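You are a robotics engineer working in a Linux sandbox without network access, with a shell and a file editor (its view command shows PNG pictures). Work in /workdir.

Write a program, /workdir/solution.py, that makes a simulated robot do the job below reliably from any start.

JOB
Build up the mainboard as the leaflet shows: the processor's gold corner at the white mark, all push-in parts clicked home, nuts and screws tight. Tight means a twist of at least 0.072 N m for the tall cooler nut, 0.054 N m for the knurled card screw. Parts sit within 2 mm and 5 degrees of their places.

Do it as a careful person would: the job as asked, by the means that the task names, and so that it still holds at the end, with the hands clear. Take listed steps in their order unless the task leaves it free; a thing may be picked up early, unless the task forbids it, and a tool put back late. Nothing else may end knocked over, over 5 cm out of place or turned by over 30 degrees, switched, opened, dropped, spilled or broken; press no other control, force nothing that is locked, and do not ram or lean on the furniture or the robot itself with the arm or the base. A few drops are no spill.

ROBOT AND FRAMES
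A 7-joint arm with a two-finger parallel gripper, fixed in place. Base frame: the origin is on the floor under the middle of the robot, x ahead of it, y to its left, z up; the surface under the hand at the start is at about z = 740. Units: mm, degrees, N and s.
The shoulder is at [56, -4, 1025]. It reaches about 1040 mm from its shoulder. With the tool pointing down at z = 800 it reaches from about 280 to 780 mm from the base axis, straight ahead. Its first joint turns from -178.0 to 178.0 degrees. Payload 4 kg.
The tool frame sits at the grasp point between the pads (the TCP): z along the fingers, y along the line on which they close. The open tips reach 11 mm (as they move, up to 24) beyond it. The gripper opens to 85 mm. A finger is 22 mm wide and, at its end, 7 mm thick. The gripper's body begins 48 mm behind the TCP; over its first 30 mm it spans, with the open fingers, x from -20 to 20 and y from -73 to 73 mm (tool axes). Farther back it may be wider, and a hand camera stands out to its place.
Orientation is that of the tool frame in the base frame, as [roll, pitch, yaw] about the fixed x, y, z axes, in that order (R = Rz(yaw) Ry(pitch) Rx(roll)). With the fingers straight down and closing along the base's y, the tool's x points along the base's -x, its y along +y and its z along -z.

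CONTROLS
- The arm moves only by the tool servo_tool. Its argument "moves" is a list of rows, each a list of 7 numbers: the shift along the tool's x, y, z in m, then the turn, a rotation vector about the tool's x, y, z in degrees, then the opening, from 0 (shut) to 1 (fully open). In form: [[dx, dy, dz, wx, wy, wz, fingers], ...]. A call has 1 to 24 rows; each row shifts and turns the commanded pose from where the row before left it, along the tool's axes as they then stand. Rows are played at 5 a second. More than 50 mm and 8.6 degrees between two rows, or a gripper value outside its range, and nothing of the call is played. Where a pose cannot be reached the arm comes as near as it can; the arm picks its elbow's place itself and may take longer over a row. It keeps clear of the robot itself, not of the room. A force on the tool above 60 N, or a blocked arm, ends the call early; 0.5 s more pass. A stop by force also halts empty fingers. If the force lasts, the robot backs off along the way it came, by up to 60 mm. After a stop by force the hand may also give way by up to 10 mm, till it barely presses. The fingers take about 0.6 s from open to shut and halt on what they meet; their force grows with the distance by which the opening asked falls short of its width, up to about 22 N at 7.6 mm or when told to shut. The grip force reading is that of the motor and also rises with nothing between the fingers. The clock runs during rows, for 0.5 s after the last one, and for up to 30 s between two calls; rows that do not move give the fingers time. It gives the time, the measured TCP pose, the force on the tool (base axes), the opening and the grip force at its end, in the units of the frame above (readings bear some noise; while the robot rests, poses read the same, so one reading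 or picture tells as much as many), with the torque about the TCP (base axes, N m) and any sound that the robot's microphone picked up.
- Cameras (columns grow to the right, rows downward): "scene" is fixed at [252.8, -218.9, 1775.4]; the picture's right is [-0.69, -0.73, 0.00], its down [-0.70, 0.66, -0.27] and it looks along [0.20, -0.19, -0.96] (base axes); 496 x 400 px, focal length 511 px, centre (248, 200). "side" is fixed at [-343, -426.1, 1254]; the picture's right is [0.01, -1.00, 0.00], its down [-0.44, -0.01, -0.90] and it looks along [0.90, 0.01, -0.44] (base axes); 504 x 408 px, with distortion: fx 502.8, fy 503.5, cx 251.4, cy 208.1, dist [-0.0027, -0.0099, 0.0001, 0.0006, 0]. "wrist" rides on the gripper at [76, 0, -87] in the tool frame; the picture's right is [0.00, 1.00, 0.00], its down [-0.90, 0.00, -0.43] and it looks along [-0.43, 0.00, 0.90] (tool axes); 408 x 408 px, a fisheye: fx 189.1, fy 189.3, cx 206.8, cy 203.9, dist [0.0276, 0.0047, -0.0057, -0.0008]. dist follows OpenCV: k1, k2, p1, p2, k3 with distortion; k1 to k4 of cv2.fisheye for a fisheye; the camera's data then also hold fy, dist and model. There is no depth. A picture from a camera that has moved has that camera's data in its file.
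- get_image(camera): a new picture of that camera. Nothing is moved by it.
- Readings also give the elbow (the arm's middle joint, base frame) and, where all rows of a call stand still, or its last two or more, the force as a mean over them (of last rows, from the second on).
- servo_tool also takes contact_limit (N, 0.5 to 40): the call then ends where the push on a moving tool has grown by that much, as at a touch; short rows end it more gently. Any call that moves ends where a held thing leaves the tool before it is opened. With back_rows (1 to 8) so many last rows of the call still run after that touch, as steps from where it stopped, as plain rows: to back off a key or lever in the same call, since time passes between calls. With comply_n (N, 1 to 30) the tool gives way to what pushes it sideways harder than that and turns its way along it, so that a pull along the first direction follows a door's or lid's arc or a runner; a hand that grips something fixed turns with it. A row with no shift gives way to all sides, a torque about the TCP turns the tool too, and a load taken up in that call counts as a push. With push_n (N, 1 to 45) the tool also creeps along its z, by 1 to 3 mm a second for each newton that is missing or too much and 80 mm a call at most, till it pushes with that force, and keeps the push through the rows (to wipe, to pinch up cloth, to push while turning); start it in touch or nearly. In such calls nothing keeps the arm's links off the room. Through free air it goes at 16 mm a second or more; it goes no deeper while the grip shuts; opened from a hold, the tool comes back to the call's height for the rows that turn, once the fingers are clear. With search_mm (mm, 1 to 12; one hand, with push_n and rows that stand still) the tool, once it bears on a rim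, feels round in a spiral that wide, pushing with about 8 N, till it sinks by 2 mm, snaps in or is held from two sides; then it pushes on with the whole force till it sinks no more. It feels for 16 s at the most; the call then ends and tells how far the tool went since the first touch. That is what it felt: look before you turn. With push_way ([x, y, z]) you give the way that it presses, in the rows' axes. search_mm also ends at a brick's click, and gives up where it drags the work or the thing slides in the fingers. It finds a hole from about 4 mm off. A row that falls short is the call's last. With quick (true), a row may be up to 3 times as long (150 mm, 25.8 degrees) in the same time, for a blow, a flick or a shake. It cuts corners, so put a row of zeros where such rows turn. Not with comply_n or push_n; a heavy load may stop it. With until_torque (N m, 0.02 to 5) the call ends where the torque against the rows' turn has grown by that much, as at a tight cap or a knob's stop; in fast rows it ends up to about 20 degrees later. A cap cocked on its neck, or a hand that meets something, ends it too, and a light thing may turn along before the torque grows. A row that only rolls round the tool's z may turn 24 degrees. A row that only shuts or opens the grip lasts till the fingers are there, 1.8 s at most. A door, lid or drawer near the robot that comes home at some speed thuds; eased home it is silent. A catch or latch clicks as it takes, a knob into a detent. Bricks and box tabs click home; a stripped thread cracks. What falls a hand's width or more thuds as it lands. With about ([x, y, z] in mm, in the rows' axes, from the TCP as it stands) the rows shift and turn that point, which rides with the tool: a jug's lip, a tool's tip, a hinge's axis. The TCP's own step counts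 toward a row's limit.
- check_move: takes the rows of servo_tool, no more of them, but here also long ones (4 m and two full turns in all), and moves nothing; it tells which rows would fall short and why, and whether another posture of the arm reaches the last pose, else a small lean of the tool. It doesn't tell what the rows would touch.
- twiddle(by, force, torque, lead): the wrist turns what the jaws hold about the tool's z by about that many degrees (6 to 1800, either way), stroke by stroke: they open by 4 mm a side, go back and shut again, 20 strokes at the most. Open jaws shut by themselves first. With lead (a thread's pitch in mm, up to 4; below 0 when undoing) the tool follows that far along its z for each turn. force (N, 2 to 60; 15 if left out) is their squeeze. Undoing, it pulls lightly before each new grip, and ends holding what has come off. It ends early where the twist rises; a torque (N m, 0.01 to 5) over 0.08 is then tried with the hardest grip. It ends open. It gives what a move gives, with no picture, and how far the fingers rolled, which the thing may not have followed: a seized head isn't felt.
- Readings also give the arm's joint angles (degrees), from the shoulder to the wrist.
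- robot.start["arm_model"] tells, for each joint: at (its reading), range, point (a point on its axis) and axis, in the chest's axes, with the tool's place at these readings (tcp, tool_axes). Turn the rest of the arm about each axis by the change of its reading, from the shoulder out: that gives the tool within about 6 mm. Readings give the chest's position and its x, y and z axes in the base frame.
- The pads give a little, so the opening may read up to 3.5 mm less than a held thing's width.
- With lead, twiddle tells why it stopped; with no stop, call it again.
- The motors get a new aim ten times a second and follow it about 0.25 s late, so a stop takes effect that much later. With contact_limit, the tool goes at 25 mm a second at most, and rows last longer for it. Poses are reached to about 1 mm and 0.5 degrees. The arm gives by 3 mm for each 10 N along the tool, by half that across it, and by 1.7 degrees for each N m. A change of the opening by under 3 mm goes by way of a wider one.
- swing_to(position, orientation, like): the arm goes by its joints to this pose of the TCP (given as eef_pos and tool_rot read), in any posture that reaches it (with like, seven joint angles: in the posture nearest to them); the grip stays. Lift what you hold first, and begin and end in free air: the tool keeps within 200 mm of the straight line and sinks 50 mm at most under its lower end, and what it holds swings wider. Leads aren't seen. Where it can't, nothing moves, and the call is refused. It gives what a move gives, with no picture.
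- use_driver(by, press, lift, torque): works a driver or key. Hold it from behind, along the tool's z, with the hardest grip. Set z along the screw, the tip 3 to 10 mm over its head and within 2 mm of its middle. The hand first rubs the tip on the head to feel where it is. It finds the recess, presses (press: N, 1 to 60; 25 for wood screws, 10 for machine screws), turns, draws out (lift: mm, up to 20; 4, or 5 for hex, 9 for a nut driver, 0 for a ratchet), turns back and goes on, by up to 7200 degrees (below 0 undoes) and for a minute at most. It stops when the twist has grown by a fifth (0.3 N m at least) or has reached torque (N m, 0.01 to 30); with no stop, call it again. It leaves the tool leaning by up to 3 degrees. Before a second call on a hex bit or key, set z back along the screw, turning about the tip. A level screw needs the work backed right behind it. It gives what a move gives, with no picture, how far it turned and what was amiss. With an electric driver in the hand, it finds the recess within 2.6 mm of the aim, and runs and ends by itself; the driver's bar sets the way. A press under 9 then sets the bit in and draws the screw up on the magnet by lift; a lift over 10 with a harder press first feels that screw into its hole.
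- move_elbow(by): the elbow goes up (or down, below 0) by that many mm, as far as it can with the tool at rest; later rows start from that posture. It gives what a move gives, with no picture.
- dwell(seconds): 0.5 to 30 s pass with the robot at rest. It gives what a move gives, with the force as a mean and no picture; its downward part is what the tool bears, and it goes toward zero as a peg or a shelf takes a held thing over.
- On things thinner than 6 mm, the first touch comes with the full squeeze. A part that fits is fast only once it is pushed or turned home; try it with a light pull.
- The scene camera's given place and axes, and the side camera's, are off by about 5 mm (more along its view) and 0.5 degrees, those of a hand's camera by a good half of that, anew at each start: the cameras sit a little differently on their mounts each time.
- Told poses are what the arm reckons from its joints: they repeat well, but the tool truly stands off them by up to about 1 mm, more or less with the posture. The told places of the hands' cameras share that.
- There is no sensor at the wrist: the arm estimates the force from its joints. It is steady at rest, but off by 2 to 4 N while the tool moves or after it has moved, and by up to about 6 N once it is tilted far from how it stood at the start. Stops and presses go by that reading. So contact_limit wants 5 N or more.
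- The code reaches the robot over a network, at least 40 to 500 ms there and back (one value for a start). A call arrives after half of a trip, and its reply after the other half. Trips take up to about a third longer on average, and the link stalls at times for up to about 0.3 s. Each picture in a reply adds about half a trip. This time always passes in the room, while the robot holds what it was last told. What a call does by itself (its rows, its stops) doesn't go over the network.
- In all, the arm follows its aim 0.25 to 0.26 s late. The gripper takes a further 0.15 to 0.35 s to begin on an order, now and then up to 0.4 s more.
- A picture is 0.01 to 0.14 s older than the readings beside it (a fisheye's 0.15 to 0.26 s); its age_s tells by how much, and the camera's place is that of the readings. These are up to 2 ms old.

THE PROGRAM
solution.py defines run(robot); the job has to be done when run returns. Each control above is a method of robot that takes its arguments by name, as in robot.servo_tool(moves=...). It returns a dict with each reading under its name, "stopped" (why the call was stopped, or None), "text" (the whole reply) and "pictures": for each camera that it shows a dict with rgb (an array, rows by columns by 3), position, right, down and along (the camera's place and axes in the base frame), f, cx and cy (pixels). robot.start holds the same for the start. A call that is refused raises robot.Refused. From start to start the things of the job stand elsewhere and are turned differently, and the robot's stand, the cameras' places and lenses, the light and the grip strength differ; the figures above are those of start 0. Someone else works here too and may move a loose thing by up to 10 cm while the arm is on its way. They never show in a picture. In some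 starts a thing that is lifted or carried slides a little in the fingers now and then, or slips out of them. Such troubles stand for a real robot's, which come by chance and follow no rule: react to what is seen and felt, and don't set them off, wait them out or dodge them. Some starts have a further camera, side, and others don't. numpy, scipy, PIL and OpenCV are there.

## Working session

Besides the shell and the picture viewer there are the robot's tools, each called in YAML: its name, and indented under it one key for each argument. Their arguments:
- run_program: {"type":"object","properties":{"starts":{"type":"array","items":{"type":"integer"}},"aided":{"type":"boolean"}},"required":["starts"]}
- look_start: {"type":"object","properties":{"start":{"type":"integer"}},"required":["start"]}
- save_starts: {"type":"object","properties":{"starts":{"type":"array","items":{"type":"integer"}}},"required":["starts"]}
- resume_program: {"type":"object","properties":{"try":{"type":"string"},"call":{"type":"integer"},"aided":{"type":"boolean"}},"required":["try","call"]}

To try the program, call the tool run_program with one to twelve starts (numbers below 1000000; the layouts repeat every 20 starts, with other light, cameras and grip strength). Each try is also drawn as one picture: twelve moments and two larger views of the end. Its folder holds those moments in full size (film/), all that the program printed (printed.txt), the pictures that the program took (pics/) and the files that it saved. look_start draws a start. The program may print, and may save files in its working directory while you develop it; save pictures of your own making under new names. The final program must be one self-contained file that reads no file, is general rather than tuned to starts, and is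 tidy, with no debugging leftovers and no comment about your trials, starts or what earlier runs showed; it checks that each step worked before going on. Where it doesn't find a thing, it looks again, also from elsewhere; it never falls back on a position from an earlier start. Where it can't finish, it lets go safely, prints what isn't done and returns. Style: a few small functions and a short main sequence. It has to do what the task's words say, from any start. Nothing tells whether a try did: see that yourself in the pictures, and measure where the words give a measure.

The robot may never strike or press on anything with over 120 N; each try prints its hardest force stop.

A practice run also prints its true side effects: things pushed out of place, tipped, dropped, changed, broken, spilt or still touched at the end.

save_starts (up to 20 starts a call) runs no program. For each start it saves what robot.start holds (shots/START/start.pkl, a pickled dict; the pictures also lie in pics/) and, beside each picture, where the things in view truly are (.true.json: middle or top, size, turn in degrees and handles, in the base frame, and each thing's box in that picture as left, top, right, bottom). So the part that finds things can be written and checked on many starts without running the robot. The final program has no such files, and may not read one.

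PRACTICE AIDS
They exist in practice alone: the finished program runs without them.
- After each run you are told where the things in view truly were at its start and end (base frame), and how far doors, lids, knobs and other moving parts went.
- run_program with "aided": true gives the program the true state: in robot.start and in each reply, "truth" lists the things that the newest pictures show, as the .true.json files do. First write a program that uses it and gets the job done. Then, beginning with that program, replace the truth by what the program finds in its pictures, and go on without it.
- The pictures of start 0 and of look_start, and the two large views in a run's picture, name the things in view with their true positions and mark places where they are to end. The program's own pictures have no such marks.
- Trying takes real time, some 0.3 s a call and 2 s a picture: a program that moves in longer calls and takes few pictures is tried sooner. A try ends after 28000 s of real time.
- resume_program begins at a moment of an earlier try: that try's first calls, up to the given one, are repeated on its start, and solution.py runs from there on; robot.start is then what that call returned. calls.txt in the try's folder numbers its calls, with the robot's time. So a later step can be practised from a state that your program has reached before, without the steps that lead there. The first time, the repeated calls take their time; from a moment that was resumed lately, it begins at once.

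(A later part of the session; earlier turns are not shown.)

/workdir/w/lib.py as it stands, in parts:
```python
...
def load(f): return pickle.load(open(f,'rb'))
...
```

```bash
cd /workdir; cat w/build.py w/dev_spy.py w/dev_layout.py w/dev_x2.py w/rv.py w/lg.sh w/ed.py w/lib.py; cat w/fake.py; cat w/pl.py
```

```text
import glob,sys
src=''.join(open(f).read() for f in sorted(glob.glob('/workdir/src/[a-y]_*.py')))
for f in sys.argv[1:]: src+='\n\n'+open(f).read()
open('/workdir/solution.py','w').write(src.rstrip()+'\n')
import pickle,time,traceback
LOG=open('log.txt','w'); EVENTS=[]
np.set_printoptions(precision=1,suppress=True,linewidth=200)
def log(*a): print(*a,file=LOG,flush=True)
class Spy:
    def __init__(s,robot): s.robot=robot; s.start=robot.start; s.Refused=robot.Refused; s.last=robot.start; s.shots=[]; s.n=0; s.world=None
    def __getattr__(s,name):
        def call(**k):
            r=getattr(s.robot,name)(**k); s.n+=1
            if name=='get_image':
                s.shots.append(({a:(cv2.imencode('.png',b)[1] if a=='rgb' else b) for a,b in r['pictures']['wrist'].items()},{k:v for k,v in s.last.items() if k not in('pictures','arm_model','truth')},r.get('truth')))
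                log(f'   #{s.n} picture {len(s.shots)-1}')
            else:
                s.last=r; w=s.world; p=np.array(r['eef_pos'])
                if w and w.board.pose is not None: p=carry(inv(w.board.pose),p)
                t=' | '.join(l for l in r['text'].split('\n') if l.split(':')[0] not in('clock','eef_pos','tool_rot','ft_force','torque','grip_width','gripper_force','joint angles','elbow','chest position','chest axes','mean force',"joints allow a turn about the tool's z of",'truth'))
                t=t.replace("the force on the tool changed by as much as was asked; the commanded pose now lies on the row's line, as far along as the tool got",'contact')
                log(f"   #{s.n} t{r['clock']:.0f} {name} {len(k.get('moves',[]))}",{a:b for a,b in k.items() if a not in('moves','position','orientation','like','seconds','push_way')} or '',p,'F',np.array(r['ft_force']),'Tz',r['torque'][2],'w',r['grip_width'],'j3 %.0f'%r['joint angles'][2],t[:500])
            return r
        return call
SPY=None
def snapshot(tag,part,n=1,**k):
    w=SPY.world; EVENTS.append(dict(tag=tag,name=part.name,pose=part.pose,shots=list(range(len(SPY.shots)-n,len(SPY.shots))),things=[(t.name,t.pose,t.state) for t in w.things],**k))
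def wrap(name):
    def deco(g):
        f=globals()[name]; globals()[name]=lambda *a,**k:g(f,*a,**k)
    return deco
def onboard(v): return SPY.world.board.pose[:3,:3].T@v
@wrap('confirm')
def _(f,world,part,views):
    b=part.pose; r=f(world,part,views)
    t=part.at(part.pose); q=fit(t,views,world.others(part),(.01,)*6,(1.5,)); g,c=Finder(part.shape,views,world.others(part)).rate(part.pose[None])
    log(f'confirm {part.name} {r} q{q:.2f} gain{g[0]/(c[0]+1e-9):.2f} moved',onboard(part.centre()-part.at(b).centre()),turn_of(part.pose@inv(b))); snapshot('confirm',part,len(views),before=b,ok=r); return r
@wrap('look_at_held')
def _(f,world,view):
    part,before=world.held
    try: r=f(world,view)
    finally: snapshot('held',part,before=before)
    log(f'held {part.name} slide {r:.1f}',carry(world.held[1],part.shape.centre)-carry(before,part.shape.centre),turn_of(world.held[1]@inv(before))); return r
@wrap('sits')
def _(f,world,part):
    r=f(world,part); log('sits',part.name,r); snapshot('sits',part,2); return r
@wrap('take_stock')
def _(f,world,views,*a):
    f(world,views,*a); snapshot('stock',world.board,len(SPY.shots)); log('stock; cpu %.0f'%time.process_time())
@wrap('find_again')
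def _(f,world,part):
    log('TROUBLE',part.name); n=len(SPY.shots); f(world,part); snapshot('again',part,len(SPY.shots)-n); log('found',part.name,carry(inv(world.board.pose),part.centre()),part.pose[2,:3].round(2).tolist())
@wrap('install')
def _(f,world,part,put,seat):
    log('INSTALL',part.name,'seat tool at',carry(inv(world.board.pose),put.tool[:3,3]),'z',onboard(put.tool[:3,2]).round(2).tolist()); f(world,part,put,seat); log('DONE',part.name,'t%.0f'%SPY.last['clock'])
_plan=Planner.plan
def plan(self,seats):
    t0=time.process_time(); pick,put=_plan(self,seats); B=inv(self.world.board.pose)
    log(f'PLAN {self.part.name}',carry(B,self.part.centre()),'up',self.part.pose[2,:3].round(2).tolist(),'->','seat' if put.seat else carry(B@put.frame,self.part.shape.centre),f'cost {pick.grasp.cost:.1f}+{pick.cost:.1f}+{put.cost:.1f} w{pick.grasp.width:.1f} z',(B@pick.tool)[:3,2].round(2).tolist(),'out',len(pick.out),[b.name for b in pick.blockers+put.blockers],f'cpu {time.process_time()-t0:.0f}')
    return pick,put
Planner.plan=plan
_world=World.__init__
def _init(self,robot): _world(self,robot); robot.world=self
World.__init__=_init
def dump():
    w=SPY.world
    pickle.dump(dict(shots=SPY.shots,events=EVENTS,mount=w.mount,gain=w.gain,table=(w.table.shape.low,w.table.shape.high) if w.table.shape else None,things=[(t.name,t.pose,t.state) for t in w.things],start={k:v for k,v in SPY.start.items()}),open('rec.pkl','wb'))
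@wrap('run')
def _(f,robot):
    global SPY
    SPY=Spy(robot)
    try: f(SPY)
    except Exception: print(traceback.format_exc()[-600:])
    log('cpu',time.process_time()); dump()
def layout(w): return int(norm(np.array([[232, -521, 677, -290], [105, -576, 549, -306], [84, -539, 548, -310], [59, -573, 479, -306], [92, -616, 514, -341], [125, -487, 550, -237], [168, -578, 620, -307], [197, -557, 621, -305], [126, -556, 563, -320], [40, -583, 479, -307], [149, -492, 585, -201], [125, -486, 551, -250], [105, -586, 533, -304], [214, -467, 656, -200], [99, -583, 537, -303], [83, -632, 549, -377], [119, -582, 550, -306], [196, -561, 658, -316], [91, -521, 515, -270], [191, -470, 655, -199]])-np.r_[w.furniture['tray'].pose[:2,3],w.furniture['stand'].pose[:2,3]],axis=1).argmin())
@wrap('move')
def _(f,world,part,seats,chain=()):
    if chain or seats is None: return f(world,part,seats,chain)
    names=('processor','processor sink','nut','fan','beeper','memory card') if layout(world) in(2,5,17,7,13) else ('coin cell','network card','graphics card','screw')
    if part.name not in names: return
    try: f(world,part,seats)
    except Trouble as e: print('GAVE UP',e); log('GAVE UP',e); free_hand(world)
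@wrap('tighten')
def _(f,world,part):
    arm=world.arm
    if part.name=='screw':
        log('own turn'); arm.play([[0,0,0,0,0,12,0]]*5,push_n=5); arm.aim=arm.tcp; arm.settle(); a=arm.aim
        log('pull'); arm.glide(pose(2.5*Z)@a); arm.settle(); arm.glide(a)
    r=f(world,part); log('tightened',r,{k:v for k,v in arm.reply.items() if k not in('text','truth','pictures')})
    log('torque test'); arm.grip(0); arm.settle(); log(arm.reply['torque'])
    arm.play([[0,0,0,0,0,2,0]]*15,until_torque=1.5*part.kind.twist); log(arm.reply['torque']); arm.settle(); log(arm.reply['torque']); return r
@wrap('install')
def _(f,world,part,put,seat):
    f(world,part,put,seat)
    if part.kind.click or part.kind.twist: sits(world,part)
from lib import *
def tcp_of(r):
    T=pose(r['eef_pos']); T[:3,:3]=Rotation.from_euler('xyz',r['tool_rot'],degrees=True).as_matrix(); return T
class Rec:
    def __init__(s,run):
        s.dir=glob.glob(f'/workdir/runs/*{run}')[-1]; s.d=load(s.dir+'/rec.pkl'); s.E=s.d['events']
        class F: start=s.d['start']
        s.w=w=World(F); w.mount,w.gain=s.d['mount'],s.d['gain']; lo,hi=s.d['table']; w.table.shape=Shape(('wood',False,lo[0],hi[0]),step=20); s.V={}
    def view(s,i):
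        if i not in s.V:
            p,r,_=s.d['shots'][i]; p=dict(p,rgb=cv2.imdecode(p['rgb'],1))
            s.V[i]=View(p,Thing('hand',hand(round(r['grip_width'])),tcp_of(r)),s.w.lens,s.w.mount,s.w.gain)
        return s.V[i]
    def at(s,e):
        w=s.w
        for t,(n,p,st) in zip(w.things,e['things']): t.pose,t.state=p,st
        w.level=w.board.pose[2,3]
        c=[t for t in w.things if t.name==e['name'] and t.pose is not None]; t=min(c,key=lambda t:norm((t.pose-e['pose'])[:3,3])); t.pose=e['pose']
        return w,t,[s.view(i) for i in e['shots']]
    def pick(s,tag=None,name=None): return [e for e in s.E if tag in(None,e['tag']) and (name is None or e['name']==name)]
    def show(s,e,px=300,size=None,dots=True):
        w,t,V=s.at(e)
        return [label(draw(v,[t]*dots,t.centre(),size or 2.2*t.shape.radius+25,px,w.others(t)),f"{e['tag']} {i}") for v,i in zip(V,e['shots'])]
#!/bin/bash
# lg.sh RUN_start FROM_REGEX NLINES : brief log
awk "/$2/{c++} c>=${4:-1}" /workdir/runs/*$1/log.txt | grep -v "dwell\|picture" | awk '/^TROUBLE/{skip=1; print} /^found/{skip=0} !skip' | grep -v "^   #.*\(swing_to 0\|servo_tool \([124-9]\|[12][0-9]\)\)  [^a-z]*F[^a-z]*Tz [^a-z]*w [^a-z]*j3 [-0-9]* *$" | sed -E "s/^   #//; s/servo_tool/st/; s/\{'contact_limit': ([0-9]+)\}/cl\1/; s/Tz [-0-9.]+ //; s/ +/ /g; s/; the commanded pose is now the measured one//; s/stopped in row//" | head -$3 | cut -c1-190
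def sub(f,a,b):
    f='/workdir/src/'+f if '/' not in f else f
    s=open(f).read(); assert s.count(a)==1,(f,a,s.count(a)); open(f,'w').write(s.replace(a,b))
def cut(f,a,b,new):
    f='/workdir/src/'+f if '/' not in f else f
    s=open(f).read(); i=s.index(a); j=s.index(b,i) if b else len(s); open(f,'w').write(s[:i]+new+s[j:])
import glob,pickle,sys,time
for _f in sorted(glob.glob('/workdir/src/[a-y]_*.py')): exec(compile(open(_f).read(),_f,'exec'))
from cam import save
from mos import tile
from truth import things as truth_things
np.set_printoptions(precision=2,suppress=True,linewidth=170)
def load(f): return pickle.load(open(f,'rb'))
def mkview(p):
    t,R=p['tcp']; T=pose(t); T[:3,:3]=R
    return View(p,Thing('hand',hand(round(p['grip'])),T),Lens(p),np.eye(4),(1,1.09,1.23))
def draw(view,things,centre,w,px=400,others=(),hand=True):
    centre=np.asarray(centre,float)
    d=unit(centre-view.eye); up=-view.pose[:3,1]; ex=unit(np.cross(d,up)); ey=np.cross(ex,d)
    u,v=np.meshgrid((np.arange(px)+.5)/px*w-w/2,w/2-(np.arange(px)+.5)/px*w)
    im=sample(view.image,view.project(centre+u[...,None]*ex+v[...,None]*ey))
    im=(255*(im/255).clip(0,1)**.75).astype(np.uint8)
    for t in things:
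        e=find_edges(view,t,[o for o in [*things,*others]+[view.hand]*hand if o is not t],1.5)
        r=e.points-view.eye; r=r*(norm(centre-view.eye)/(r@d))[:,None]+view.eye-centre
        wt=e.match(np.zeros(len(r)),.7)[1] if len(r) else []
        for q,k in zip(r,wt):
            cv2.circle(im,(int((q@ex/w+.5)*px),int((.5-q@ey/w)*px)),1,(0,255,0) if k>.3 else (255,0,255),-1)
    return im
def over(view,things,scale=1):
    im=cv2.resize((255*(view.image/255).clip(0,1)**.75).astype(np.uint8)[:320],None,fx=scale,fy=scale,interpolation=cv2.INTER_CUBIC)
    for t in things:
        e=find_edges(view,t,[o for o in [*things,view.hand] if o is not t],1.5)
        wt=e.match(np.zeros(len(e.points)),.7)[1] if len(e.points) else []
        for q,k in zip(((view.project(e.points)+.5)*scale).astype(int),wt):
            if q[1]<len(im): im[q[1],q[0]]=(0,255,0) if k>.3 else (255,0,255)
    return im
def label(im,t): cv2.putText(im,str(t),(3,14),0,.5,(255,255,0)); return im
def near(V,Xp,n=4):
    o=[(norm(Xp-v.eye),i) for i,v in enumerate(V) if norm(v.project(np.array(Xp,float))-[206,204])<175 and (v.project(np.array(Xp,float))[1]<220 or abs(v.project(np.array(Xp,float))[0]-200)<45 and v.project(np.array(Xp,float))[1]<290)]
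    return [V[i] for _,i in sorted(o)[:n]]
def fitdims(thing,views,others,sig=3,reaches=(5,3,2,1.5),show=True,hand=True):
    """frees every solid's bounds; pose stays"""
    sh=thing.shape; names=list(PAINTS); M=len(sh.low); lo,hi=sh.low.copy(),sh.high.copy(); drift=np.zeros(6*M)
    for reach in reaches:
        s=Shape(*[(names[p],r,l,h) for p,r,l,h in zip(sh.paint,sh.rod,lo,hi)],step=sh.step); t=Thing('',s,thing.pose)
        E=[find_edges(v,t,[*others]+[v.hand]*hand,reach) for v in views]; SL=[]
        for e in E:
            f=((carry(inv(t.pose),e.points)-s.low[e.solid])/(2*s.half[e.solid])); g=e.slope@t.pose[:3,:3]
            J=np.zeros((len(f),M,6)); J[np.arange(len(f)),e.solid]=np.c_[g*(1-f),g*f]; SL.append(J.reshape(len(f),6*M))
        K=np.eye(6*M)/sig**2
        for m in range(M):
            if s.half[m,2]<.2:
                a=np.zeros(6*M);a[6*m+2]=1;a[6*m+5]=-1;K+=np.outer(a,a)*1e4
            if s.rod[m]:
                a=np.zeros(6*M);a[6*m+np.array([0,3,1,4])]=[-1,1,1,-1];K+=np.outer(a,a)*1e4
        c,w=solve(E,SL,K,drift,reach); drift+=c; c=c.reshape(M,6); lo+=c[:,:3]; hi+=c[:,3:]; hi=np.maximum(hi,lo+.05)
    A=np.vstack(SL); sd=np.sqrt(np.diag(inv(A.T*w@A/.49+K))).reshape(M,6)
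    if show:
        print(thing.name,'q',w.mean().round(2))
        for m in range(M):
            f=lambda v,k:('%.1f'%v)+('?' if sd[m,k]>.3 else '')
            print(' ',m,names[sh.paint[m]],'rod' if sh.rod[m] else '', ' | '.join(f(lo[m,k],k)+' '+f(hi[m,k],k+3) for k in range(3)))
    return Thing(thing.name,Shape(*[(names[p],r,l,h) for p,r,l,h in zip(sh.paint,sh.rod,lo,hi)],step=sh.step),thing.pose)
def P(x,y,z,yaw): return pose((x,y,z),(0,0,yaw))
class Fake:
    def __init__(s,n): s.start=load(f'/workdir/shots/{n}/start.pkl')
"""kinematic stand-in for dry runs: python3 fake.py LAYOUT [slip=name,name] [dev files]"""
import sys,os,glob,pickle,time
os.makedirs('/tmp/fk%s'%sys.argv[1],exist_ok=True); os.chdir('/tmp/fk%s'%sys.argv[1]); sys.path.insert(0,'/workdir/w')
from pl import *
import lib
class Refused(Exception): pass
class Robot:
    Refused=Refused
    def __init__(s,n,slips=(),moves=()):
        s.T=mkworld(n); s.start=dict(Fake(n).start); s.pic=s.start['pictures']['wrist']; s.arm=s.T.arm; s.tcp=s.arm.tcp; s.q=np.array(s.start['joint angles']); s.w=85.; s.held=None; s.t=0; s.slips=list(slips); s.moves=list(moves); s.r=np.random.default_rng(n); s.dist=0
        s.cam=inv(s.tcp)@View(s.pic,None,s.T.lens,np.eye(4),(1,1,1)).told; s.turned=0; s.hits=set()
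        for p in s.T.parts: bed_down(s.T,p)
        s.T.leaflet.shape=Shape(box('white', -210, 210, 0, 2, 0, 300), box('white', -214, 214, 2, 130, -4, 300), step=6)
    def reply(s,stopped=None,text='',**k):
        return dict({'stopped':stopped,'text':text,'clock':s.t,'eef_pos':s.tcp[:3,3].tolist(),'tool_rot':Rotation.from_matrix(s.tcp[:3,:3]).as_euler('xyz',degrees=True).tolist(),'ft_force':[0,0,0],'torque':[0,0,0],'grip_width':s.w,'joint angles':s.q.tolist()},**k)
    def seat(s,p):
        for x,y,z,yaw in p.kind.seats:
            S=s.T.board.pose@P(x,y,z,yaw); d=(p.pose-S)[:3,3]
            if norm(d[:2])<4 and p.pose[2,2]>.99 and d[2]<p.kind.depth+4: return S,d
        return None,None
    def check(s):
        p=s.held and s.held[0]; O=Obstacles(s.T.others(p))
        for t in [Thing('hand',hand(round(s.w)),s.tcp)]+([p] if p and s.seat(p)[0] is None else []):
            g=O.gaps(t,enough=0)
            if g.min()<-1 and (t.name,O.owner[g.argmin()].name) not in s.hits and not(t.name=='hand' and s.w<1):
                s.hits.add((t.name,O.owner[g.argmin()].name)); print(f'   !! t{s.t:.0f} {t.name} in {O.owner[g.argmin()].name}{g.argmin()-list(O.owner).index(O.owner[g.argmin()])} by {-g.min():.1f} tcp',carry(inv(s.T.board.pose),s.tcp[:3,3]))
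    def put(s,tool):
        q=s.arm.posture(tool)[0]
        if q is None:
            wr=norm(tool[:3,3]-WRIST*tool[:3,2]-s.arm.shoulder)
            if wr>734: print('   !! out of reach',wr); return False
        else: s.q=q
        if s.held: s.dist+=norm((tool-s.tcp)[:2,3]); s.held[0].pose=tool@s.held[1]
        s.tcp=tool; return True
    def drop(s,p,rad=40):
        for k in range(200):
            f=spin(Z,s.r.uniform(0,360))@resting(p.shape,p.kind.stances[s.r.integers(max(1,len(p.kind.stances)-('card' in p.name)))],s.T.level)
            f[:2,3]+=p.centre()[:2]+s.r.normal(0,rad+k,2)-carry(f,p.shape.centre)[:2]; c=carry(inv(s.T.board.pose),carry(f,p.shape.centre))
            if Obstacles(s.T.others(p,s.T.table)).room(p.at(f))>3 and c[0]>-380 and c[1]>-200 and c[1]<200 and c[0]<400: break
        p.pose=f; print(f'   ** {p.name} now at',c,f[2,:3])
    def slip(s):
        if s.held and s.held[0].name in s.slips and s.dist>60:
            p=s.held[0]; s.slips.remove(p.name); s.drop(p); s.held=None; s.w=0; return True
    def fingers(s,want):
        if s.held:
            if want>s.w+1: 
                p=s.held[0]; s.held=None; S,d=s.seat(p)
                if S is not None: print(f'   t{s.t:.0f} {p.name} released at',s.T.board.pose[:3,:3].T@d,'tilt %.1f'%np.degrees(np.arccos(min(1,p.pose[2,2]))),'yaw %.1f'%((yaw_of(inv(S)@p.pose)+p.kind.repeat/2)%p.kind.repeat-p.kind.repeat/2)); p.pose=S@spin(Z,yaw_of(inv(S)@p.pose))
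                else:
                    h=carry(p.pose,p.shape.hull)[:,2].min()-s.T.level; print(f'   t{s.t:.0f} {p.name} put down {h:.1f} over the table',p.pose[2,:3])
                    if h<8: p.pose=pose(-h*Z)@p.pose
            else: return
        if want<s.w:
            for p in s.T.parts:
                L=carry(inv(s.tcp)@p.pose,np.vstack([p.shape.skin()[0],p.shape.rims()[:,:3]])); e=tip(min(s.w,20+want))
                for _ in range(2):
                    m=(abs(L[:,0])<11)&(L[:,2]<e)&(L[:,2]>e-37)&(abs(L[:,1])<s.w/2)
                    if m.any(): e=tip(np.ptp(L[m,1]))
                if m.sum()>1 and np.ptp(L[m,1])>want:
                    s.w=np.ptp(L[m,1]); s.held=p,pose(-Y*(L[m,1].max()+L[m,1].min())/2)@inv(s.tcp)@p.pose; s.dist=0; s.turned=0; s.snapped=False; return
        s.w=want
    def servo_tool(s,moves,contact_limit=None,push_n=None,**k):
        assert 1<=len(moves)<=24; s.t+=.7; text=''
        if s.moves and not s.held and s.t>150:
            p=next(p for p in s.T.parts if p.name==s.moves[0])
            if norm((p.centre()-s.tcp[:3,3])[:2])<150: s.moves.pop(0); s.drop(p)
        for r in moves:
            assert norm(r[:3])<=.05 and (norm(r[3:6])<=8.6 or norm(r[:5])==0 and abs(r[5])<=24) and 0<=r[6]<=1 and all(type(a) in(int,float) for a in r),r
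            s.t+=.2; s.fingers(r[6]*85); end=s.tcp@pose(np.array(r[:3])*1000,r[3:6])
            for tool in between(s.tcp,end,int(norm(r[:3])*1000/(.5 if contact_limit else 15))+2)[1:]:
                down=tool[2,3]<s.tcp[2,3]-.01
                if not s.put(tool): return s.reply()
                if s.slip(): return s.reply('the held thing left the tool')
                if contact_limit and down:
                    if s.held:
                        p=s.held[0]; S,d=s.seat(p)
                        if S is not None and d[2]<0: return s.reply('force','heard: snap' if 0<p.kind.click<20 else '')
                        if S is None and carry(p.pose,p.shape.hull)[:,2].min()<s.T.level-.3: return s.reply('force')
                    elif s.w<1 and Obstacles(s.T.parts).room(Thing('',hand(0),s.tcp))<0: return s.reply('force')
                if not contact_limit: s.check()
            s.check()
        if push_n and push_n>25: text='heard: snap'
        return s.reply(text=text)
    def swing_to(s,position,orientation,like):
        T=pose(position); T[:3,:3]=Rotation.from_euler('xyz',orientation,degrees=True).as_matrix(); s.t+=abs(s.q-like).max()/20+1
        for q in np.linspace(s.q,like,30):
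            s.put(s.arm.tool_at(q)); s.check()
            if s.slip(): return s.reply('the held thing left the tool')
        s.put(T); return s.reply()
    def dwell(s,seconds): s.t+=seconds+.3; return s.reply()
    def twiddle(s,by,**k):
        s.t+=58; s.turned+=by; w=s.w
        for a in range(-120,121,20):
            T=s.tcp; s.tcp=T@spin(Z,a); s.check(); s.tcp=T
        s.fingers(w+8 if s.held else w); return s.reply(**{'fingers rolled':by if s.turned<1000 else 200})
    def get_image(s,camera):
        C=s.tcp@s.cam; p=dict(s.pic,position=C[:3,3],right=C[:3,0],down=C[:3,1],along=C[:3,2]); H=Thing('hand',hand(round(s.w)),s.tcp)
        v=View(p,H,s.T.lens,s.T.mount,(1,1,1)); dep,paint=v.render(s.T.others()); col=np.array([c[1] for c in PAINTS.values()],np.float32)[paint]
        pts=np.zeros((len(dep),3)); pts[s.T.lens.free]=s.T.lens.rays@v.pose[:3,:3].T; pts=(pts*dep[:,None]).reshape(408,408,3)
        nrm=unit(np.cross(np.gradient(pts,axis=0),np.gradient(pts,axis=1))).reshape(-1,3); col*=(.72+.33*abs(nrm@unit(np.array([.2,.3,1]))))[:,None]; col[dep==0]=30
        col[(paint==1)&(dep>600)]=(150,148,140)
        col=col.reshape(408,408,3); pad=Thing('',PADS,s.tcp)
        im=cv2.GaussianBlur(col,(0,0),.7)+s.r.normal(0,2,col.shape); p['rgb']=im.clip(0,255).astype(np.uint8); s.t+=.4
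        return {'pictures':{'wrist':p}}
if __name__=='__main__':
    opt=dict(a.split('=') for a in sys.argv[2:] if '=' in a); f=lambda k:[x.replace('_',' ') for x in opt.get(k,'').split(',') if x]
    R=Robot(int(sys.argv[1]),f('slip'),f('move'))
    for a in sys.argv[2:]:
        if a.endswith('.py'): exec(compile(open('/workdir/w/'+a).read(),a,'exec'),lib.__dict__)
    t0=time.time(); lib.run(R); print('sim %.0f s, real %.0f s'%(R.t,time.time()-t0))
from sv import *
from multiprocessing import Pool
def mkworld(n):
    w,V=calsv(n); R=refs(n)
    for t in [*w.furniture.values(),*w.parts]:
        r=next(r for r in R if r.name==t.name); R.remove(r); t.pose=r.pose
        if t.shape.rod.all(): t.pose=t.pose@spin(Z,np.degrees(np.arctan2(-t.pose[2,0],t.pose[2,1])))
    for k in ('memory card','processor','coin cell'):
        for t,h in zip([t for t in w.parts if t.name==k],homes(w,PART[k])): t.pose=h; t.state='home'
    return w
def sim(w,part,seats,log,chain=()):
    for k in range(4):
        bed_down(w,part); t0=time.time(); pick,put=Planner(w,part,chain).plan(seats); dt=time.time()-t0
        bl=pick.blockers+put.blockers
        if bl:
            log.append(f'[{part.name[:4]} blocked by {bl[0].name[:4]}]'); sim(w,bl[0],None,log,(*chain,part)); continue
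        seat=put.seat; part.pose=put.frame; c=pick.cost+put.cost+pick.grasp.cost
        if not seat or c>7 or dt>5:
            log.append(f"{part.name[:4]}{'>seat' if seat else '>%d,%d'%tuple(carry(inv(w.board.pose),part.centre())[:2])} c{pick.cost:.0f}+{put.cost:.0f}+{pick.grasp.cost:.0f}"+(f' t{dt:.0f}' if dt>2 else '')+(' slide' if pick.out else ''))
        part.state='seated' if seat else 'loose'
        if seat or seats is None: return
    raise Trouble('loop '+part.name)
def why(w,part,frame=None,seat=False):
    import collections
    pl=Planner(w,part); C=collections.Counter(); frame=part.pose if frame is None else frame; O=pl.obstacles
    def worst(g): g=np.where(pl.movable,9,g); k=g.argmin(); return O.owner[k].name+str(k-list(O.owner).index(O.owner[k])),g[k]
    for g in part.kind.grasps:
        tool=w.arm.eased(frame@g.tool,7)[0]
        if tool[2,2]>.2: continue
        closed=Thing('',hand(round(g.width)),tool); op=Thing('',hand(round(min(g.width+6,85))),tool)
        if w.arm.posture(tool)[0] is None: r='reach'
        elif worst(O.gaps(closed))[1]<-.3: r='closed '+worst(O.gaps(closed))[0]
        elif pl.access(frame,g,seat=seat): r='OK'
        elif pl.access(frame,g,trapped=True): r='trapped'
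        elif Obstacles([part.at(frame)]).room(op,-40*tool[:3,2])<1: r='self'
        elif worst(O.gaps(op,-40*tool[:3,2]))[1]<-.3: r='open '+worst(O.gaps(op,-40*tool[:3,2]))[0]
        else: r='other'
        C[r]+=1
    return dict(C)
def go(n):
    w=mkworld(n); log=[]; t0=time.time()
    for kind in PARTS:
        for part,(x,y,z,yaw) in zip([p for p in w.parts if p.kind is kind],kind.seats):
            seat=w.board.pose@P(x,y,z,yaw)
            try: sim(w,part,seat,log)
            except Trouble as e: log.append('!!!'+str(e)+str(part.pose[2,:3].round(1))+str({k:v for k,v in why(w,part).items() if k[:2]!='cl' or 'table' in k})); part.pose=seat; part.state='seated'
    return f'{n} ({time.time()-t0:.0f}s): '+'; '.join(log)
if __name__=='__main__':
    with Pool(2) as p:
        for r in p.imap(go,[int(a) for a in sys.argv[1:]] or range(20)): print(r,flush=True)
```

```bash
cd /workdir; grep -n "^PLAN\|^DONE\|GAVE\|^TROUBLE\|^found\|^sits" runs/012_start42/log.txt | cut -c1-200; cat runs/012_start42/printed.txt | head -20; w/lg.sh 012_start42 "^PLAN memory" 60 3
```

```text
68:PLAN processor [319.9 -30.1  23.3] up [0.0, -0.0, 1.0] -> seat cost 0.0+0.8+14.9 w30.0 z [0.0, -0.0, -1.0] out 0 ['graphics card'] cpu 0
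69:PLAN graphics card [-34.8  33.9  30.8] up [0.05, -1.0, -0.03] -> [ 285.6 -212.     7.7] cost 0.0+1.1+0.3 w64.5 z [0.06, -0.0, -1.0] out 0 [] cpu 2
100:PLAN processor [319.9 -30.1  23.3] up [0.0, -0.0, 1.0] -> seat cost 0.0+0.8+2.9 w30.0 z [0.0, -0.0, -1.0] out 0 [] cpu 0
107:TROUBLE processor
159:found processor [319.9 -29.7  22.6] [0.01, -0.0, 1.0]
160:PLAN processor [319.9 -29.7  22.6] up [0.01, -0.0, 1.0] -> seat cost 0.0+0.8+2.9 w30.0 z [0.01, -0.0, -1.0] out 0 [] cpu 0
191:sits processor True
192:DONE processor t334
193:PLAN beeper [ 346.3 -113.3   19.5] up [0.0, -0.0, 1.0] -> seat cost 0.0+0.3+0.6 w12.0 z [-0.0, 0.0, -1.0] out 0 [] cpu 1
218:DONE beeper t367
225:sits beeper True
226:PLAN memory card [242.3 105.8  23. ] up [0.01, -0.01, 1.0] -> seat cost 0.0+0.3+0.3 w3.6 z [0.0, -0.01, -1.0] out 0 [] cpu 0
253:DONE memory card t417
260:sits memory card True
261:PLAN memory card [257.6 134.3  22.7] up [0.01, -0.01, 1.0] -> seat cost 0.0+0.3+3.5 w3.6 z [0.0, -0.01, -1.0] out 0 [] cpu 0
289:DONE memory card t467
296:sits memory card True
297:PLAN memory card [273.4 162.   22.4] up [0.0, -0.01, 1.0] -> seat cost 0.6+2.7+3.5 w3.6 z [-0.17, 0.11, -0.98] out 0 [] cpu 0
327:TROUBLE memory card
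377:found memory card [ 45.1 -82.6  27.6] [0.01, -0.02, 1.0]
378:PLAN memory card [ 45.1 -82.6  27.6] up [0.01, -0.02, 1.0] -> seat cost 0.0+2.9+3.5 w3.6 z [0.01, -0.02, -1.0] out 0 [] cpu 1
383:PLAN memory card [ 45.1 -81.7  27.6] up [-0.01, 0.05, 1.0] -> seat cost 0.0+3.2+3.5 w3.6 z [-0.01, 0.05, -1.0] out 0 [] cpu 0
390:PLAN memory card [ 42.6 -80.5  27.6] up [-0.03, 0.15, 0.99] -> seat cost 1.3+1.0+3.5 w3.6 z [-0.24, 0.14, -0.96] out 0 [] cpu 0
395:PLAN memory card [ 39.9 -82.7  27.8] up [-0.03, 0.02, 1.0] -> seat cost 0.0+2.4+3.5 w3.6 z [-0.03, 0.02, -1.0] out 0 [] cpu 0
400:PLAN memory card [ 37.3 -80.5  28. ] up [-0.08, 0.14, 0.99] -> seat cost 0.7+1.7+3.5 w3.6 z [-0.08, 0.14, -0.99] out 0 [] cpu 0
405:PLAN memory card [ 35.7 -82.6  28. ] up [-0.06, -0.01, 1.0] -> seat cost 0.0+2.8+3.5 w3.6 z [-0.06, -0.01, -1.0] out 0 [] cpu 1
410:PLAN memory card [ 32.5 -80.6  28.2] up [-0.1, 0.12, 0.99] -> seat cost 1.3+1.3+3.5 w3.6 z [-0.31, 0.12, -0.94] out 0 [] cpu 0
415:PLAN memory card [ 33.4 -82.8  28.4] up [-0.09, 0.03, 1.0] -> seat cost 0.0+2.2+3.5 w3.6 z [-0.09, 0.03, -1.0] out 0 [] cpu 0
420:PLAN memory card [ 30.3 -82.7  28.5] up [-0.08, 0.01, 1.0] -> seat cost 0.0+2.4+3.5 w3.6 z [-0.08, 0.01, -1.0] out 0 [] cpu 0
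425:PLAN memory card [ 25.5 -80.5  28.6] up [-0.1, 0.14, 0.98] -> seat cost 0.7+1.3+3.5 w3.6 z [-0.1, 0.14, -0.98] out 0 [] cpu 0
430:PLAN memory card [ 24.5 -82.7  28.8] up [-0.03, 0.05, 1.0] -> seat cost 0.0+2.1+3.5 w3.6 z [-0.03, 0.05, -1.0] out 0 [] cpu 0
435:PLAN memory card [ 21.7 -82.8  28.9] up [0.03, 0.01, 1.0] -> seat cost 0.0+2.3+3.5 w3.6 z [0.03, 0.01, -1.0] out 0 [] cpu 0
440:PLAN memory card [ 18.4 -83.1  28.9] up [0.05, -0.01, 1.0] -> seat cost 0.0+2.2+3.5 w3.6 z [0.05, -0.01, -1.0] out 0 [] cpu 0
445:PLAN memory card [ 15.1 -80.8  29. ] up [0.12, 0.16, 0.98] -> seat cost 0.6+1.7+3.5 w3.6 z [-0.09, 0.15, -0.98] out 0 [] cpu 0
450:PLAN memory card [ 16.6 -83.2  29.1] up [0.14, 0.06, 0.99] -> seat cost 1.3+0.7+3.5 w3.6 z [-0.07, 0.06, -1.0] out 0 [] cpu 0
480:TROUBLE memory card
530:found memory card [ 45.7 -82.5  22.1] [-0.0, -0.01, 1.0]
531:GAVE UP the memory card could not be brought to its place
534:PLAN processor sink [-349.2 -147.4   17.5] up [-0.01, 0.01, 1.0] -> seat cost 0.0+0.3+0.3 w52.0 z [-0.01, -0.01, -1.0] out 0 [] cpu 0
566:sits processor sink True
567:DONE processor sink t879
568:PLAN nut [  85.4 -169.5   19. ] up [0.0, -0.0, 1.0] -> seat cost 0.0+0.3+0.3 w15.7 z [0.0, -0.0, -1.0] out 0 [] cpu 1
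606:DONE nut t1123
615:sits nut True
616:PLAN nut [ 167.8 -172.3   19. ] up [-0.01, 0.0, 1.0] -> seat cost 0.0+0.3+0.3 w15.7 z [-0.01, 0.0, -1.0] out 0 [] cpu 1
652:DONE nut t1368
661:sits nut True
662:PLAN fan [-218.4  -52.2    7.6] up [0.0, 0.0, 1.0] -> seat cost 0.0+0.4+0.4 w49.4 z [-0.0, -0.0, -1.0] out 0 [] cpu 0
687:DONE fan t1413
694:sits fan False
the processor is not where it was; looking again
the arm did not get where it was sent; looking again
the arm did not get where it was sent; looking again
GAVE UP the memory card could not be brought to its place
PLAN memory card [273.4 162. 22.4] up [0.0, -0.01, 1.0] -> seat cost 0.6+2.7+3.5 w3.6 z [-0.17, 0.11, -0.98] out 0 [] cpu 0
confirm memory card True q0.33 gain1.60 moved [-0.4 -0.1 0.1] [-0.4 -0.2 0.3]
269 t492 st 1 cl9 [274.4 160.3 49.1] F [0.5 0. 0.2] w 16.0 j3 1 
272 t496 st 3 [274.5 161.5 49.6] F [-1.1 1.4 -0.5] w 4.0 j3 1 
273 t498 st 1 cl20 [275.2 161.8 69.5] F [ 0.1 -1.9 -0.8] w 4.0 j3 1 
held memory card slide 0.5 [-0.1 0.3 0. ] [-0.2 0.4 0.1]
277 t504 st 1 cl8 [ 47.1 -81.6 69.8] F [ 0. -2.9 -1. ] w 3.6 j3 -8 
INSTALL memory card seat tool at [ 47.2 -81.7 54.3] z [-0.21, 0.0, -0.98]
279 t507 st 1 cl6 [ 46.9 -81.6 59.1] F [-1.2 -2.3 -2.8] w 3.6 j3 -9  1: contact
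280 t525 st 6 {'push_n': 24, 'search_mm': 4} [ 46.2 -82.8 55.9] F [-1.8 -3.5 7.7] w 4.8 j3 -7 the tool went since the first touch: [-0.3, 1.5, -3.0]
283 t529 st 3 [ 46.3 -82.8 55.8] F [-1.2 -0.4 -1.4] w 10.1 j3 -7 
TROUBLE memory card
found memory card [ 45.1 -82.6 27.6] [0.01, -0.02, 1.0]
PLAN memory card [ 45.1 -82.6 27.6] up [0.01, -0.02, 1.0] -> seat cost 0.0+2.9+3.5 w3.6 z [0.01, -0.02, -1.0] out 0 [] cpu 1
confirm memory card True q0.25 gain2.14 moved [0.1 1. 0. ] [-1.8 -3.7 -0.1]
PLAN memory card [ 45.1 -81.7 27.6] up [-0.01, 0.05, 1.0] -> seat cost 0.0+3.2+3.5 w3.6 z [-0.01, 0.05, -1.0] out 0 [] cpu 0
confirm memory card True q0.44 gain0.99 moved [-2.5 1.2 0. ] [-3.1 -4.8 -0.1]
PLAN memory card [ 42.6 -80.5 27.6] up [-0.03, 0.15, 0.99] -> seat cost 1.3+1.0+3.5 w3.6 z [-0.24, 0.14, -0.96] out 0 [] cpu 0
confirm memory card True q0.44 gain1.40 moved [-2.7 -2.2 0.2] [5.3 5.4 0.7]
PLAN memory card [ 39.9 -82.7 27.8] up [-0.03, 0.02, 1.0] -> seat cost 0.0+2.4+3.5 w3.6 z [-0.03, 0.02, -1.0] out 0 [] cpu 0
confirm memory card True q0.33 gain1.31 moved [-2.6 2.2 0.1] [-3.4 -6.8 -0.7]
PLAN memory card [ 37.3 -80.5 28. ] up [-0.08, 0.14, 0.99] -> seat cost 0.7+1.7+3.5 w3.6 z [-0.08, 0.14, -0.99] out 0 [] cpu 0
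350 t642 st 3 [ 41.9 -89. 120.5] F [-0.3 -1. -2.8] w 16.0 j3 -5 
confirm memory card True q0.39 gain1.41 moved [-1.6 -2. 0.1] [5.2 6.9 0.9]
PLAN memory card [ 35.7 -82.6 28. ] up [-0.06, -0.01, 1.0] -> seat cost 0.0+2.8+3.5 w3.6 z [-0.06, -0.01, -1.0] out 0 [] cpu 1
confirm memory card True q0.29 gain1.32 moved [-3.3 2. 0.2] [-3.2 -7. -1.2]
PLAN memory card [ 32.5 -80.6 28.2] up [-0.1, 0.12, 0.99] -> seat cost 1.3+1.3+3.5 w3.6 z [-0.31, 0.12, -0.94] out 0 [] cpu 0
confirm memory card True q0.35 gain1.70 moved [ 0.9 -2.2 0.2] [3.3 4.2 1.4]
PLAN memory card [ 33.4 -82.8 28.4] up [-0.09, 0.03, 1.0] -> seat cost 0.0+2.2+3.5 w3.6 z [-0.09, 0.03, -1.0] out 0 [] cpu 0
confirm memory card True q0.35 gain1.47 moved [-3. 0.1 0.1] [0.2 1.3 0. ]
PLAN memory card [ 30.3 -82.7 28.5] up [-0.08, 0.01, 1.0] -> seat cost 0.0+2.4+3.5 w3.6 z [-0.08, 0.01, -1.0] out 0 [] cpu 0
362 t660 st 3 [ 35.3 -83.2 118.9] F [-0.9 -1.3 0.1] w 10.1 j3 -2 
confirm memory card True q0.35 gain0.98 moved [-4.8 2.3 0.1] [-4.6 -6.3 -1.1]
PLAN memory card [ 25.5 -80.5 28.6] up [-0.1, 0.14, 0.98] -> seat cost 0.7+1.3+3.5 w3.6 z [-0.1, 0.14, -0.98] out 0 [] cpu 0
confirm memory card True q0.33 gain1.67 moved [-1. -2.2 0.2] [0.9 6.5 0.5]
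PLAN memory card [ 24.5 -82.7 28.8] up [-0.03, 0.05, 1.0] -> seat cost 0.0+2.1+3.5 w3.6 z [-0.03, 0.05, -1.0] out 0 [] cpu 0
368 t668 st 3 [ 26.5 -86. 118.9] F [-1.3 -1.5 -2.4] w 10.1 j3 -2 
confirm memory card True q0.35 gain1.21 moved [-2.9 -0.1 0.1] [-1. 4.1 -0.4]
PLAN memory card [ 21.7 -82.8 28.9] up [0.03, 0.01, 1.0] -> seat cost 0.0+2.3+3.5 w3.6 z [0.03, 0.01, -1.0] out 0 [] cpu 0
371 t672 st 3 [ 19.3 -83. 119.2] F [-0.7 -1. -2.2] w 10.1 j3 2 
confirm memory card True q0.28 gain1.31 moved [-3.2 -0.3 0. ] [0.3 1.4 0.1]
PLAN memory card [ 18.4 -83.1 28.9] up [0.05, -0.01, 1.0] -> seat cost 0.0+2.2+3.5 w3.6 z [0.05, -0.01, -1.0] out 0 [] cpu 0
374 t676 st 3 [ 16. -82. 119.3] F [-1.1 -2.4 -1. ] w 10.1 j3 3 
confirm memory card True q0.30 gain1.00 moved [-3.4 2.2 0.1] [-9.6 -3.7 0.8]
PLAN memory card [ 15.1 -80.8 29. ] up [0.12, 0.16, 0.98] -> seat cost 0.6+1.7+3.5 w3.6 z [-0.09, 0.15, -0.98] out 0 [] cpu 0
confirm memory card True q0.31 gain1.44 moved [ 1.5 -2.4 0.1] [ 3. 4.7 -0.7]
PLAN memory card [ 16.6 -83.2 29.1] up [0.14, 0.06, 0.99] -> seat cost 1.3+0.7+3.5 w3.6 z [-0.07, 0.06, -1.0] out 0 [] cpu 0
380 t685 st 3 [ 17.5 -86.9 123.5] F [ 1.2 -0.2 -1.1] w 16.0 j3 -6 
confirm memory card True q0.35 gain1.23 moved [-1.9 0.4 -0. ] [ 0.3 1.7 -0.7]
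386 t692 st 1 cl9 [ 11.6 -84.3 58.7] F [-2.1 -2.6 -1. ] w 16.0 j3 -3 
389 t697 st 3 [ 12. -83.6 58.6] F [-1.4 -1.7 -2.2] w 3.6 j3 -3 
390 t698 st 1 cl20 [ 11.8 -84.3 79.7] F [-0.7 -0.2 -0.1] w 3.6 j3 -3 
held memory card slide 0.8 [ 0.1 0.2 -0. ] [ 0.8 -0.4 0. ]
394 t703 st 1 cl8 [ 45.9 -80.1 75.4] F [0.4 0.5 2.8] w 3.6 j3 -8 
INSTALL memory card seat tool at [ 46.7 -81.1 57. ] z [-0.2, -0.01, -0.98]
397 t707 st 1 cl6 [ 46.5 -81. 58.7] F [-1.3 -0.4 -1. ] w 3.6 j3 -8  1: contact
398 t724 st 6 {'push_n': 24, 'search_mm': 4} [ 40.5 -78.6 57.2] F [-5. 9.2 10.5] w 4.0 j3 -6 the tool went since the first touch: [5.9, 2.3, -1.3]
401 t728 st 3 [ 42.2 -78.4 57.8] F [-1.3 -1.4 -0.9] w 10.1 j3 -6 
TROUBLE memory card
found memory card [ 45.7 -82.5 22.1] [-0.0, -0.01, 1.0]
```

```bash
cd /workdir; sed -n 318,330p runs/012_start42/log.txt | cut -c1-260; sed -n 470,482p runs/012_start42/log.txt | cut -c1-260; echo; grep -n "^PLAN\|^DONE\|GAVE\|^TROUBLE\|^found\|^sits" runs/012_start53/log.txt | cut -c1-200; cat runs/012_start53/printed.txt | head -20
```

```text
   #279 t507 servo_tool 1 {'contact_limit': 6} [ 46.9 -81.6  59.1] F [-1.2 -2.3 -2.8] Tz 0.03 w 3.6 j3 -9 stopped in row 1: contact
   #280 t525 servo_tool 6 {'push_n': 24, 'search_mm': 4} [ 46.2 -82.8  55.9] F [-1.8 -3.5  7.7] Tz -0.9 w 4.8 j3 -7 the tool went since the first touch: [-0.3, 1.5, -3.0]
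   #281 t526 dwell 0  [ 46.2 -82.8  55.9] F [-1.6 -3.8  6.8] Tz -0.85 w 4.8 j3 -7 
   #282 t527 servo_tool 1  [ 46.2 -82.8  55.9] F [ 0.4 -3.7  2.6] Tz -0.81 w 4.8 j3 -7 
   #283 t529 servo_tool 3  [ 46.3 -82.8  55.8] F [-1.2 -0.4 -1.4] Tz -0.09 w 10.1 j3 -7 
   #284 t530 servo_tool 1  [ 50.7 -83.8  88.2] F [-0.7 -0.6 -1.8] Tz -0.07 w 10.1 j3 -6 
   #285 t534 servo_tool 13  [ 41.8 -83.8  73.6] F [-0.4  1.4 -0.7] Tz -0.07 w 0.0 j3 -21 
   #286 t536 dwell 0  [ 42.4 -84.   74. ] F [-1.1  0.9 -0.9] Tz -0.04 w 0.0 j3 -21 
   #287 t537 servo_tool 2  [ 42.5 -84.2 125. ] F [-1.1 -0.6 -0.9] Tz -0.01 w 0.0 j3 -26 
TROUBLE memory card
   #288 t538 servo_tool 1  [ 42.3 -83.9 124.7] F [-0.4 -0.2 -0.9] Tz -0.05 w 84.7 j3 -26 
   #289 t543 swing_to 0  [ 20.6 -73.4 160.6] F [ 0.3 -1.5 -0.6] Tz 0.11 w 84.7 j3 0 
   #290 t544 servo_tool 1  [ 20.7 -73.6 160.7] F [ 0.3 -1.5 -0.6] Tz 0.16 w 84.7 j3 0 
INSTALL memory card seat tool at [ 46.7 -81.1  57. ] z [-0.2, -0.01, -0.98]
   #397 t707 servo_tool 1 {'contact_limit': 6} [ 46.5 -81.   58.7] F [-1.3 -0.4 -1. ] Tz 0.02 w 3.6 j3 -8 stopped in row 1: contact
   #398 t724 servo_tool 6 {'push_n': 24, 'search_mm': 4} [ 40.5 -78.6  57.2] F [-5.   9.2 10.5] Tz -0.22 w 4.0 j3 -6 the tool went since the first touch: [5.9, 2.3, -1.3]
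   #399 t725 dwell 0  [ 41.  -78.5  57.3] F [-5.3  7.9 10.1] Tz -0.17 w 4.0 j3 -6 
   #400 t726 servo_tool 1  [ 41.3 -78.9  57.4] F [-3.6  6.1  5. ] Tz -0.14 w 4.0 j3 -6 
   #401 t728 servo_tool 3  [ 42.2 -78.4  57.8] F [-1.3 -1.4 -0.9] Tz 0.11 w 10.1 j3 -6 
   #402 t729 servo_tool 1  [ 50.9 -75.5  91. ] F [-0.4 -2.3 -0.5] Tz 0.04 w 10.1 j3 -6 
   #403 t733 servo_tool 14  [ 47.6 -77.5  76. ] F [ 0.3 -1.3 -0.7] Tz 0.13 w 0.0 j3 -22 
   #404 t734 dwell 0  [ 47.6 -77.3  76.3] F [ 0.2 -1.7 -0.7] Tz 0.13 w 0.0 j3 -22 
   #405 t736 servo_tool 2  [ 47.6 -77.1 124.3] F [-1.  -1.3 -3.6] Tz 0.06 w 0.0 j3 -26 
TROUBLE memory card
   #406 t738 servo_tool 1  [ 47.7 -77.2 124.6] F [-1.4 -1.8 -3.1] Tz 0.09 w 85.1 j3 -26 
   #407 t742 swing_to 0  [ 21.3 -73.1 160.7] F [ 0.2 -0.9 -2.8] Tz 0.08 w 85.1 j3 -0 

59:PLAN processor [328.4 -43.   23.1] up [0.0, -0.0, 1.0] -> seat cost 0.0+0.8+2.9 w30.0 z [0.0, -0.0, -1.0] out 0 [] cpu 0
89:sits processor True
90:DONE processor t182
91:PLAN beeper [  66.3 -165.9    7.4] up [0.0, -0.0, 1.0] -> seat cost 0.0+0.7+12.6 w12.0 z [-0.0, -0.0, -1.0] out 0 ['graphics card'] cpu 8
92:PLAN graphics card [ -5.4 -92.1  24.1] up [0.01, -1.0, 0.01] -> [ 452.8 -211.8    7.7] cost 0.0+12.3+0.3 w64.5 z [0.01, -0.01, -1.0] out 0 ['network card'] cpu 3
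93:PLAN network card [-43.2  14.3  30.6] up [0.25, -0.97, 0.03] -> [ 428.9 -211.8    4.4] cost 1.0+0.6+0.3 w54.5 z [0.03, 0.1, -0.99] out 0 [] cpu 2
121:PLAN graphics card [ -5.4 -92.1  24.1] up [0.01, -1.0, 0.01] -> [ 268.7 -211.8    7.7] cost 0.0+0.3+0.3 w64.5 z [0.01, -0.01, -1.0] out 0 [] cpu 1
150:PLAN beeper [  66.3 -165.9    7.4] up [0.0, -0.0, 1.0] -> seat cost 0.0+0.7+0.6 w12.0 z [-0.0, -0.0, -1.0] out 0 [] cpu 1
175:DONE beeper t304
182:sits beeper True
183:PLAN memory card [270.8  67.2  22.9] up [0.0, -0.01, 1.0] -> seat cost 0.0+0.3+0.3 w3.6 z [0.0, -0.01, -1.0] out 0 [] cpu 0
210:DONE memory card t351
217:sits memory card False
218:PLAN memory card [269.8  99.4  22.7] up [0.0, -0.01, 1.0] -> seat cost 0.0+0.3+3.5 w3.6 z [0.0, -0.01, -1.0] out 0 [] cpu 0
253:DONE memory card t426
260:sits memory card False
261:PLAN memory card [268.4 130.8  22.4] up [-0.0, -0.01, 1.0] -> seat cost 0.0+0.3+3.5 w3.6 z [-0.0, -0.01, -1.0] out 0 [] cpu 0
295:DONE memory card t500
302:sits memory card False
303:PLAN processor sink [-244.7 -105.    17.3] up [0.0, -0.01, 1.0] -> seat cost 0.7+0.3+0.3 w52.0 z [0.0, -0.01, -1.0] out 0 [] cpu 0
319:TROUBLE processor sink
367:found processor sink [-336.5  -91.8   16.8] [0.0, 0.01, 1.0]
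368:PLAN processor sink [-336.5  -91.8   17.3] up [0.0, 0.01, 1.0] -> seat cost 0.0+0.3+0.3 w52.0 z [-0.0, -0.01, -1.0] out 0 [] cpu 0
402:sits processor sink True
403:DONE processor sink t671
404:PLAN nut [ 104.  -183.7   19. ] up [-0.0, -0.0, 1.0] -> seat cost 0.0+0.5+0.3 w15.7 z [-0.0, 0.0, -1.0] out 0 [] cpu 1
445:DONE nut t904
454:sits nut True
457:TROUBLE nut
519:found nut [-229.8  139.2    5.4] [-0.0, 1.0, -0.03]
522:TROUBLE nut
584:found nut [-230.9  139.5    2.9] [0.0, 1.0, -0.08]
587:TROUBLE nut
649:found nut [-232.3  139.6    2.9] [0.0, 1.0, -0.02]
652:TROUBLE nut
713:found nut [-234.1  139.2    7.2] [-0.0, 1.0, 0.01]
714:GAVE UP there is no way to grasp the nut
717:PLAN fan [-268.8 -176.9    7.6] up [-0.0, -0.0, 1.0] -> seat cost 0.0+0.4+0.4 w49.4 z [0.0, -0.0, -1.0] out 0 [] cpu 0
743:DONE fan t1419
752:sits fan True
the hand missed the processor sink; looking again
there is no way to grasp the nut; looking again
there is no way to grasp the nut; looking again
there is no way to grasp the nut; looking again
there is no way to grasp the nut; looking again
GAVE UP there is no way to grasp the nut
```

```bash
cd /workdir; python3 - <<'E'
import pickle
d=pickle.load(open('runs/012_start42/rec.pkl','rb'))
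print(d['shots'][20][2][:3])
print([t['name'] if 'name' in t else t for t in d['shots'][20][2]])
print(d['start']['text'][:1500])
E
ls runs/012_start42 runs/012_start42/film | head -40
```

```text
[{'name': 'processor', 'centre': [74.0, -598.0, 763.0], 'size': [38.0, 38.0, 5.0], 'yaw': -140.0, 'tilt': 0, 'foot_top_z': [761.0, 766.0]}, {'name': 'processor heat sink', 'centre': [464.0, -42.0, 757.0], 'size': [132.0, 55.0, 34.0], 'yaw': 133.0, 'tilt': 0, 'foot_top_z': [740.0, 774.0]}, {'name': 'coin cell', 'centre': [140.0, -551.0, 763.0], 'size': [20.0, 20.0, 3.0], 'yaw': -140.0, 'tilt': 0, 'foot_top_z': [761.0, 764.0]}]
['processor', 'processor heat sink', 'coin cell', 'beeper', 'tall cooler nut', 'tall cooler nut', 'small cooler fan', 'square chipset heat sink', 'long regulator heat sink', 'long memory card', 'long memory card', 'long memory card', 'graphics card', 'knurled card screw', 'network card', 'knurled card screw']
clock: 0.0
eef_pos: [-68.0, -426.4, 1019.5]
tool_rot: [-180.0, 0.0, -180.0]
ft_force: [0.0, 0.0, 0.0]
torque: [0.0, 0.0, 0.0]
grip_width: 85.1
gripper_force: 0.1
joint angles: [-106.6, 20.0, 0.4, 86.8, -0.1, 73.1, -73.0]
elbow: [13.9, -136.8, 1419.8]
chest position: [-0.1, 0.1, 1024.7]
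chest axes: [[1.0, -0.0002, 0.0], [0.0002, 1.0, 0.0], [0.0, 0.0, 1.0]]
runs/012_start42:
calls.txt
film
film.png
log.txt
pics
printed.txt
rec.pkl
solution.py

runs/012_start42/film:
00_0s.png
01_36s.png
02_89s.png
03_155s.png
04_225s.png
05_317s.png
06_441s.png
07_622s.png
08_817s.png
09_1042s.png
10_1228s.png
11_1425s.png
```

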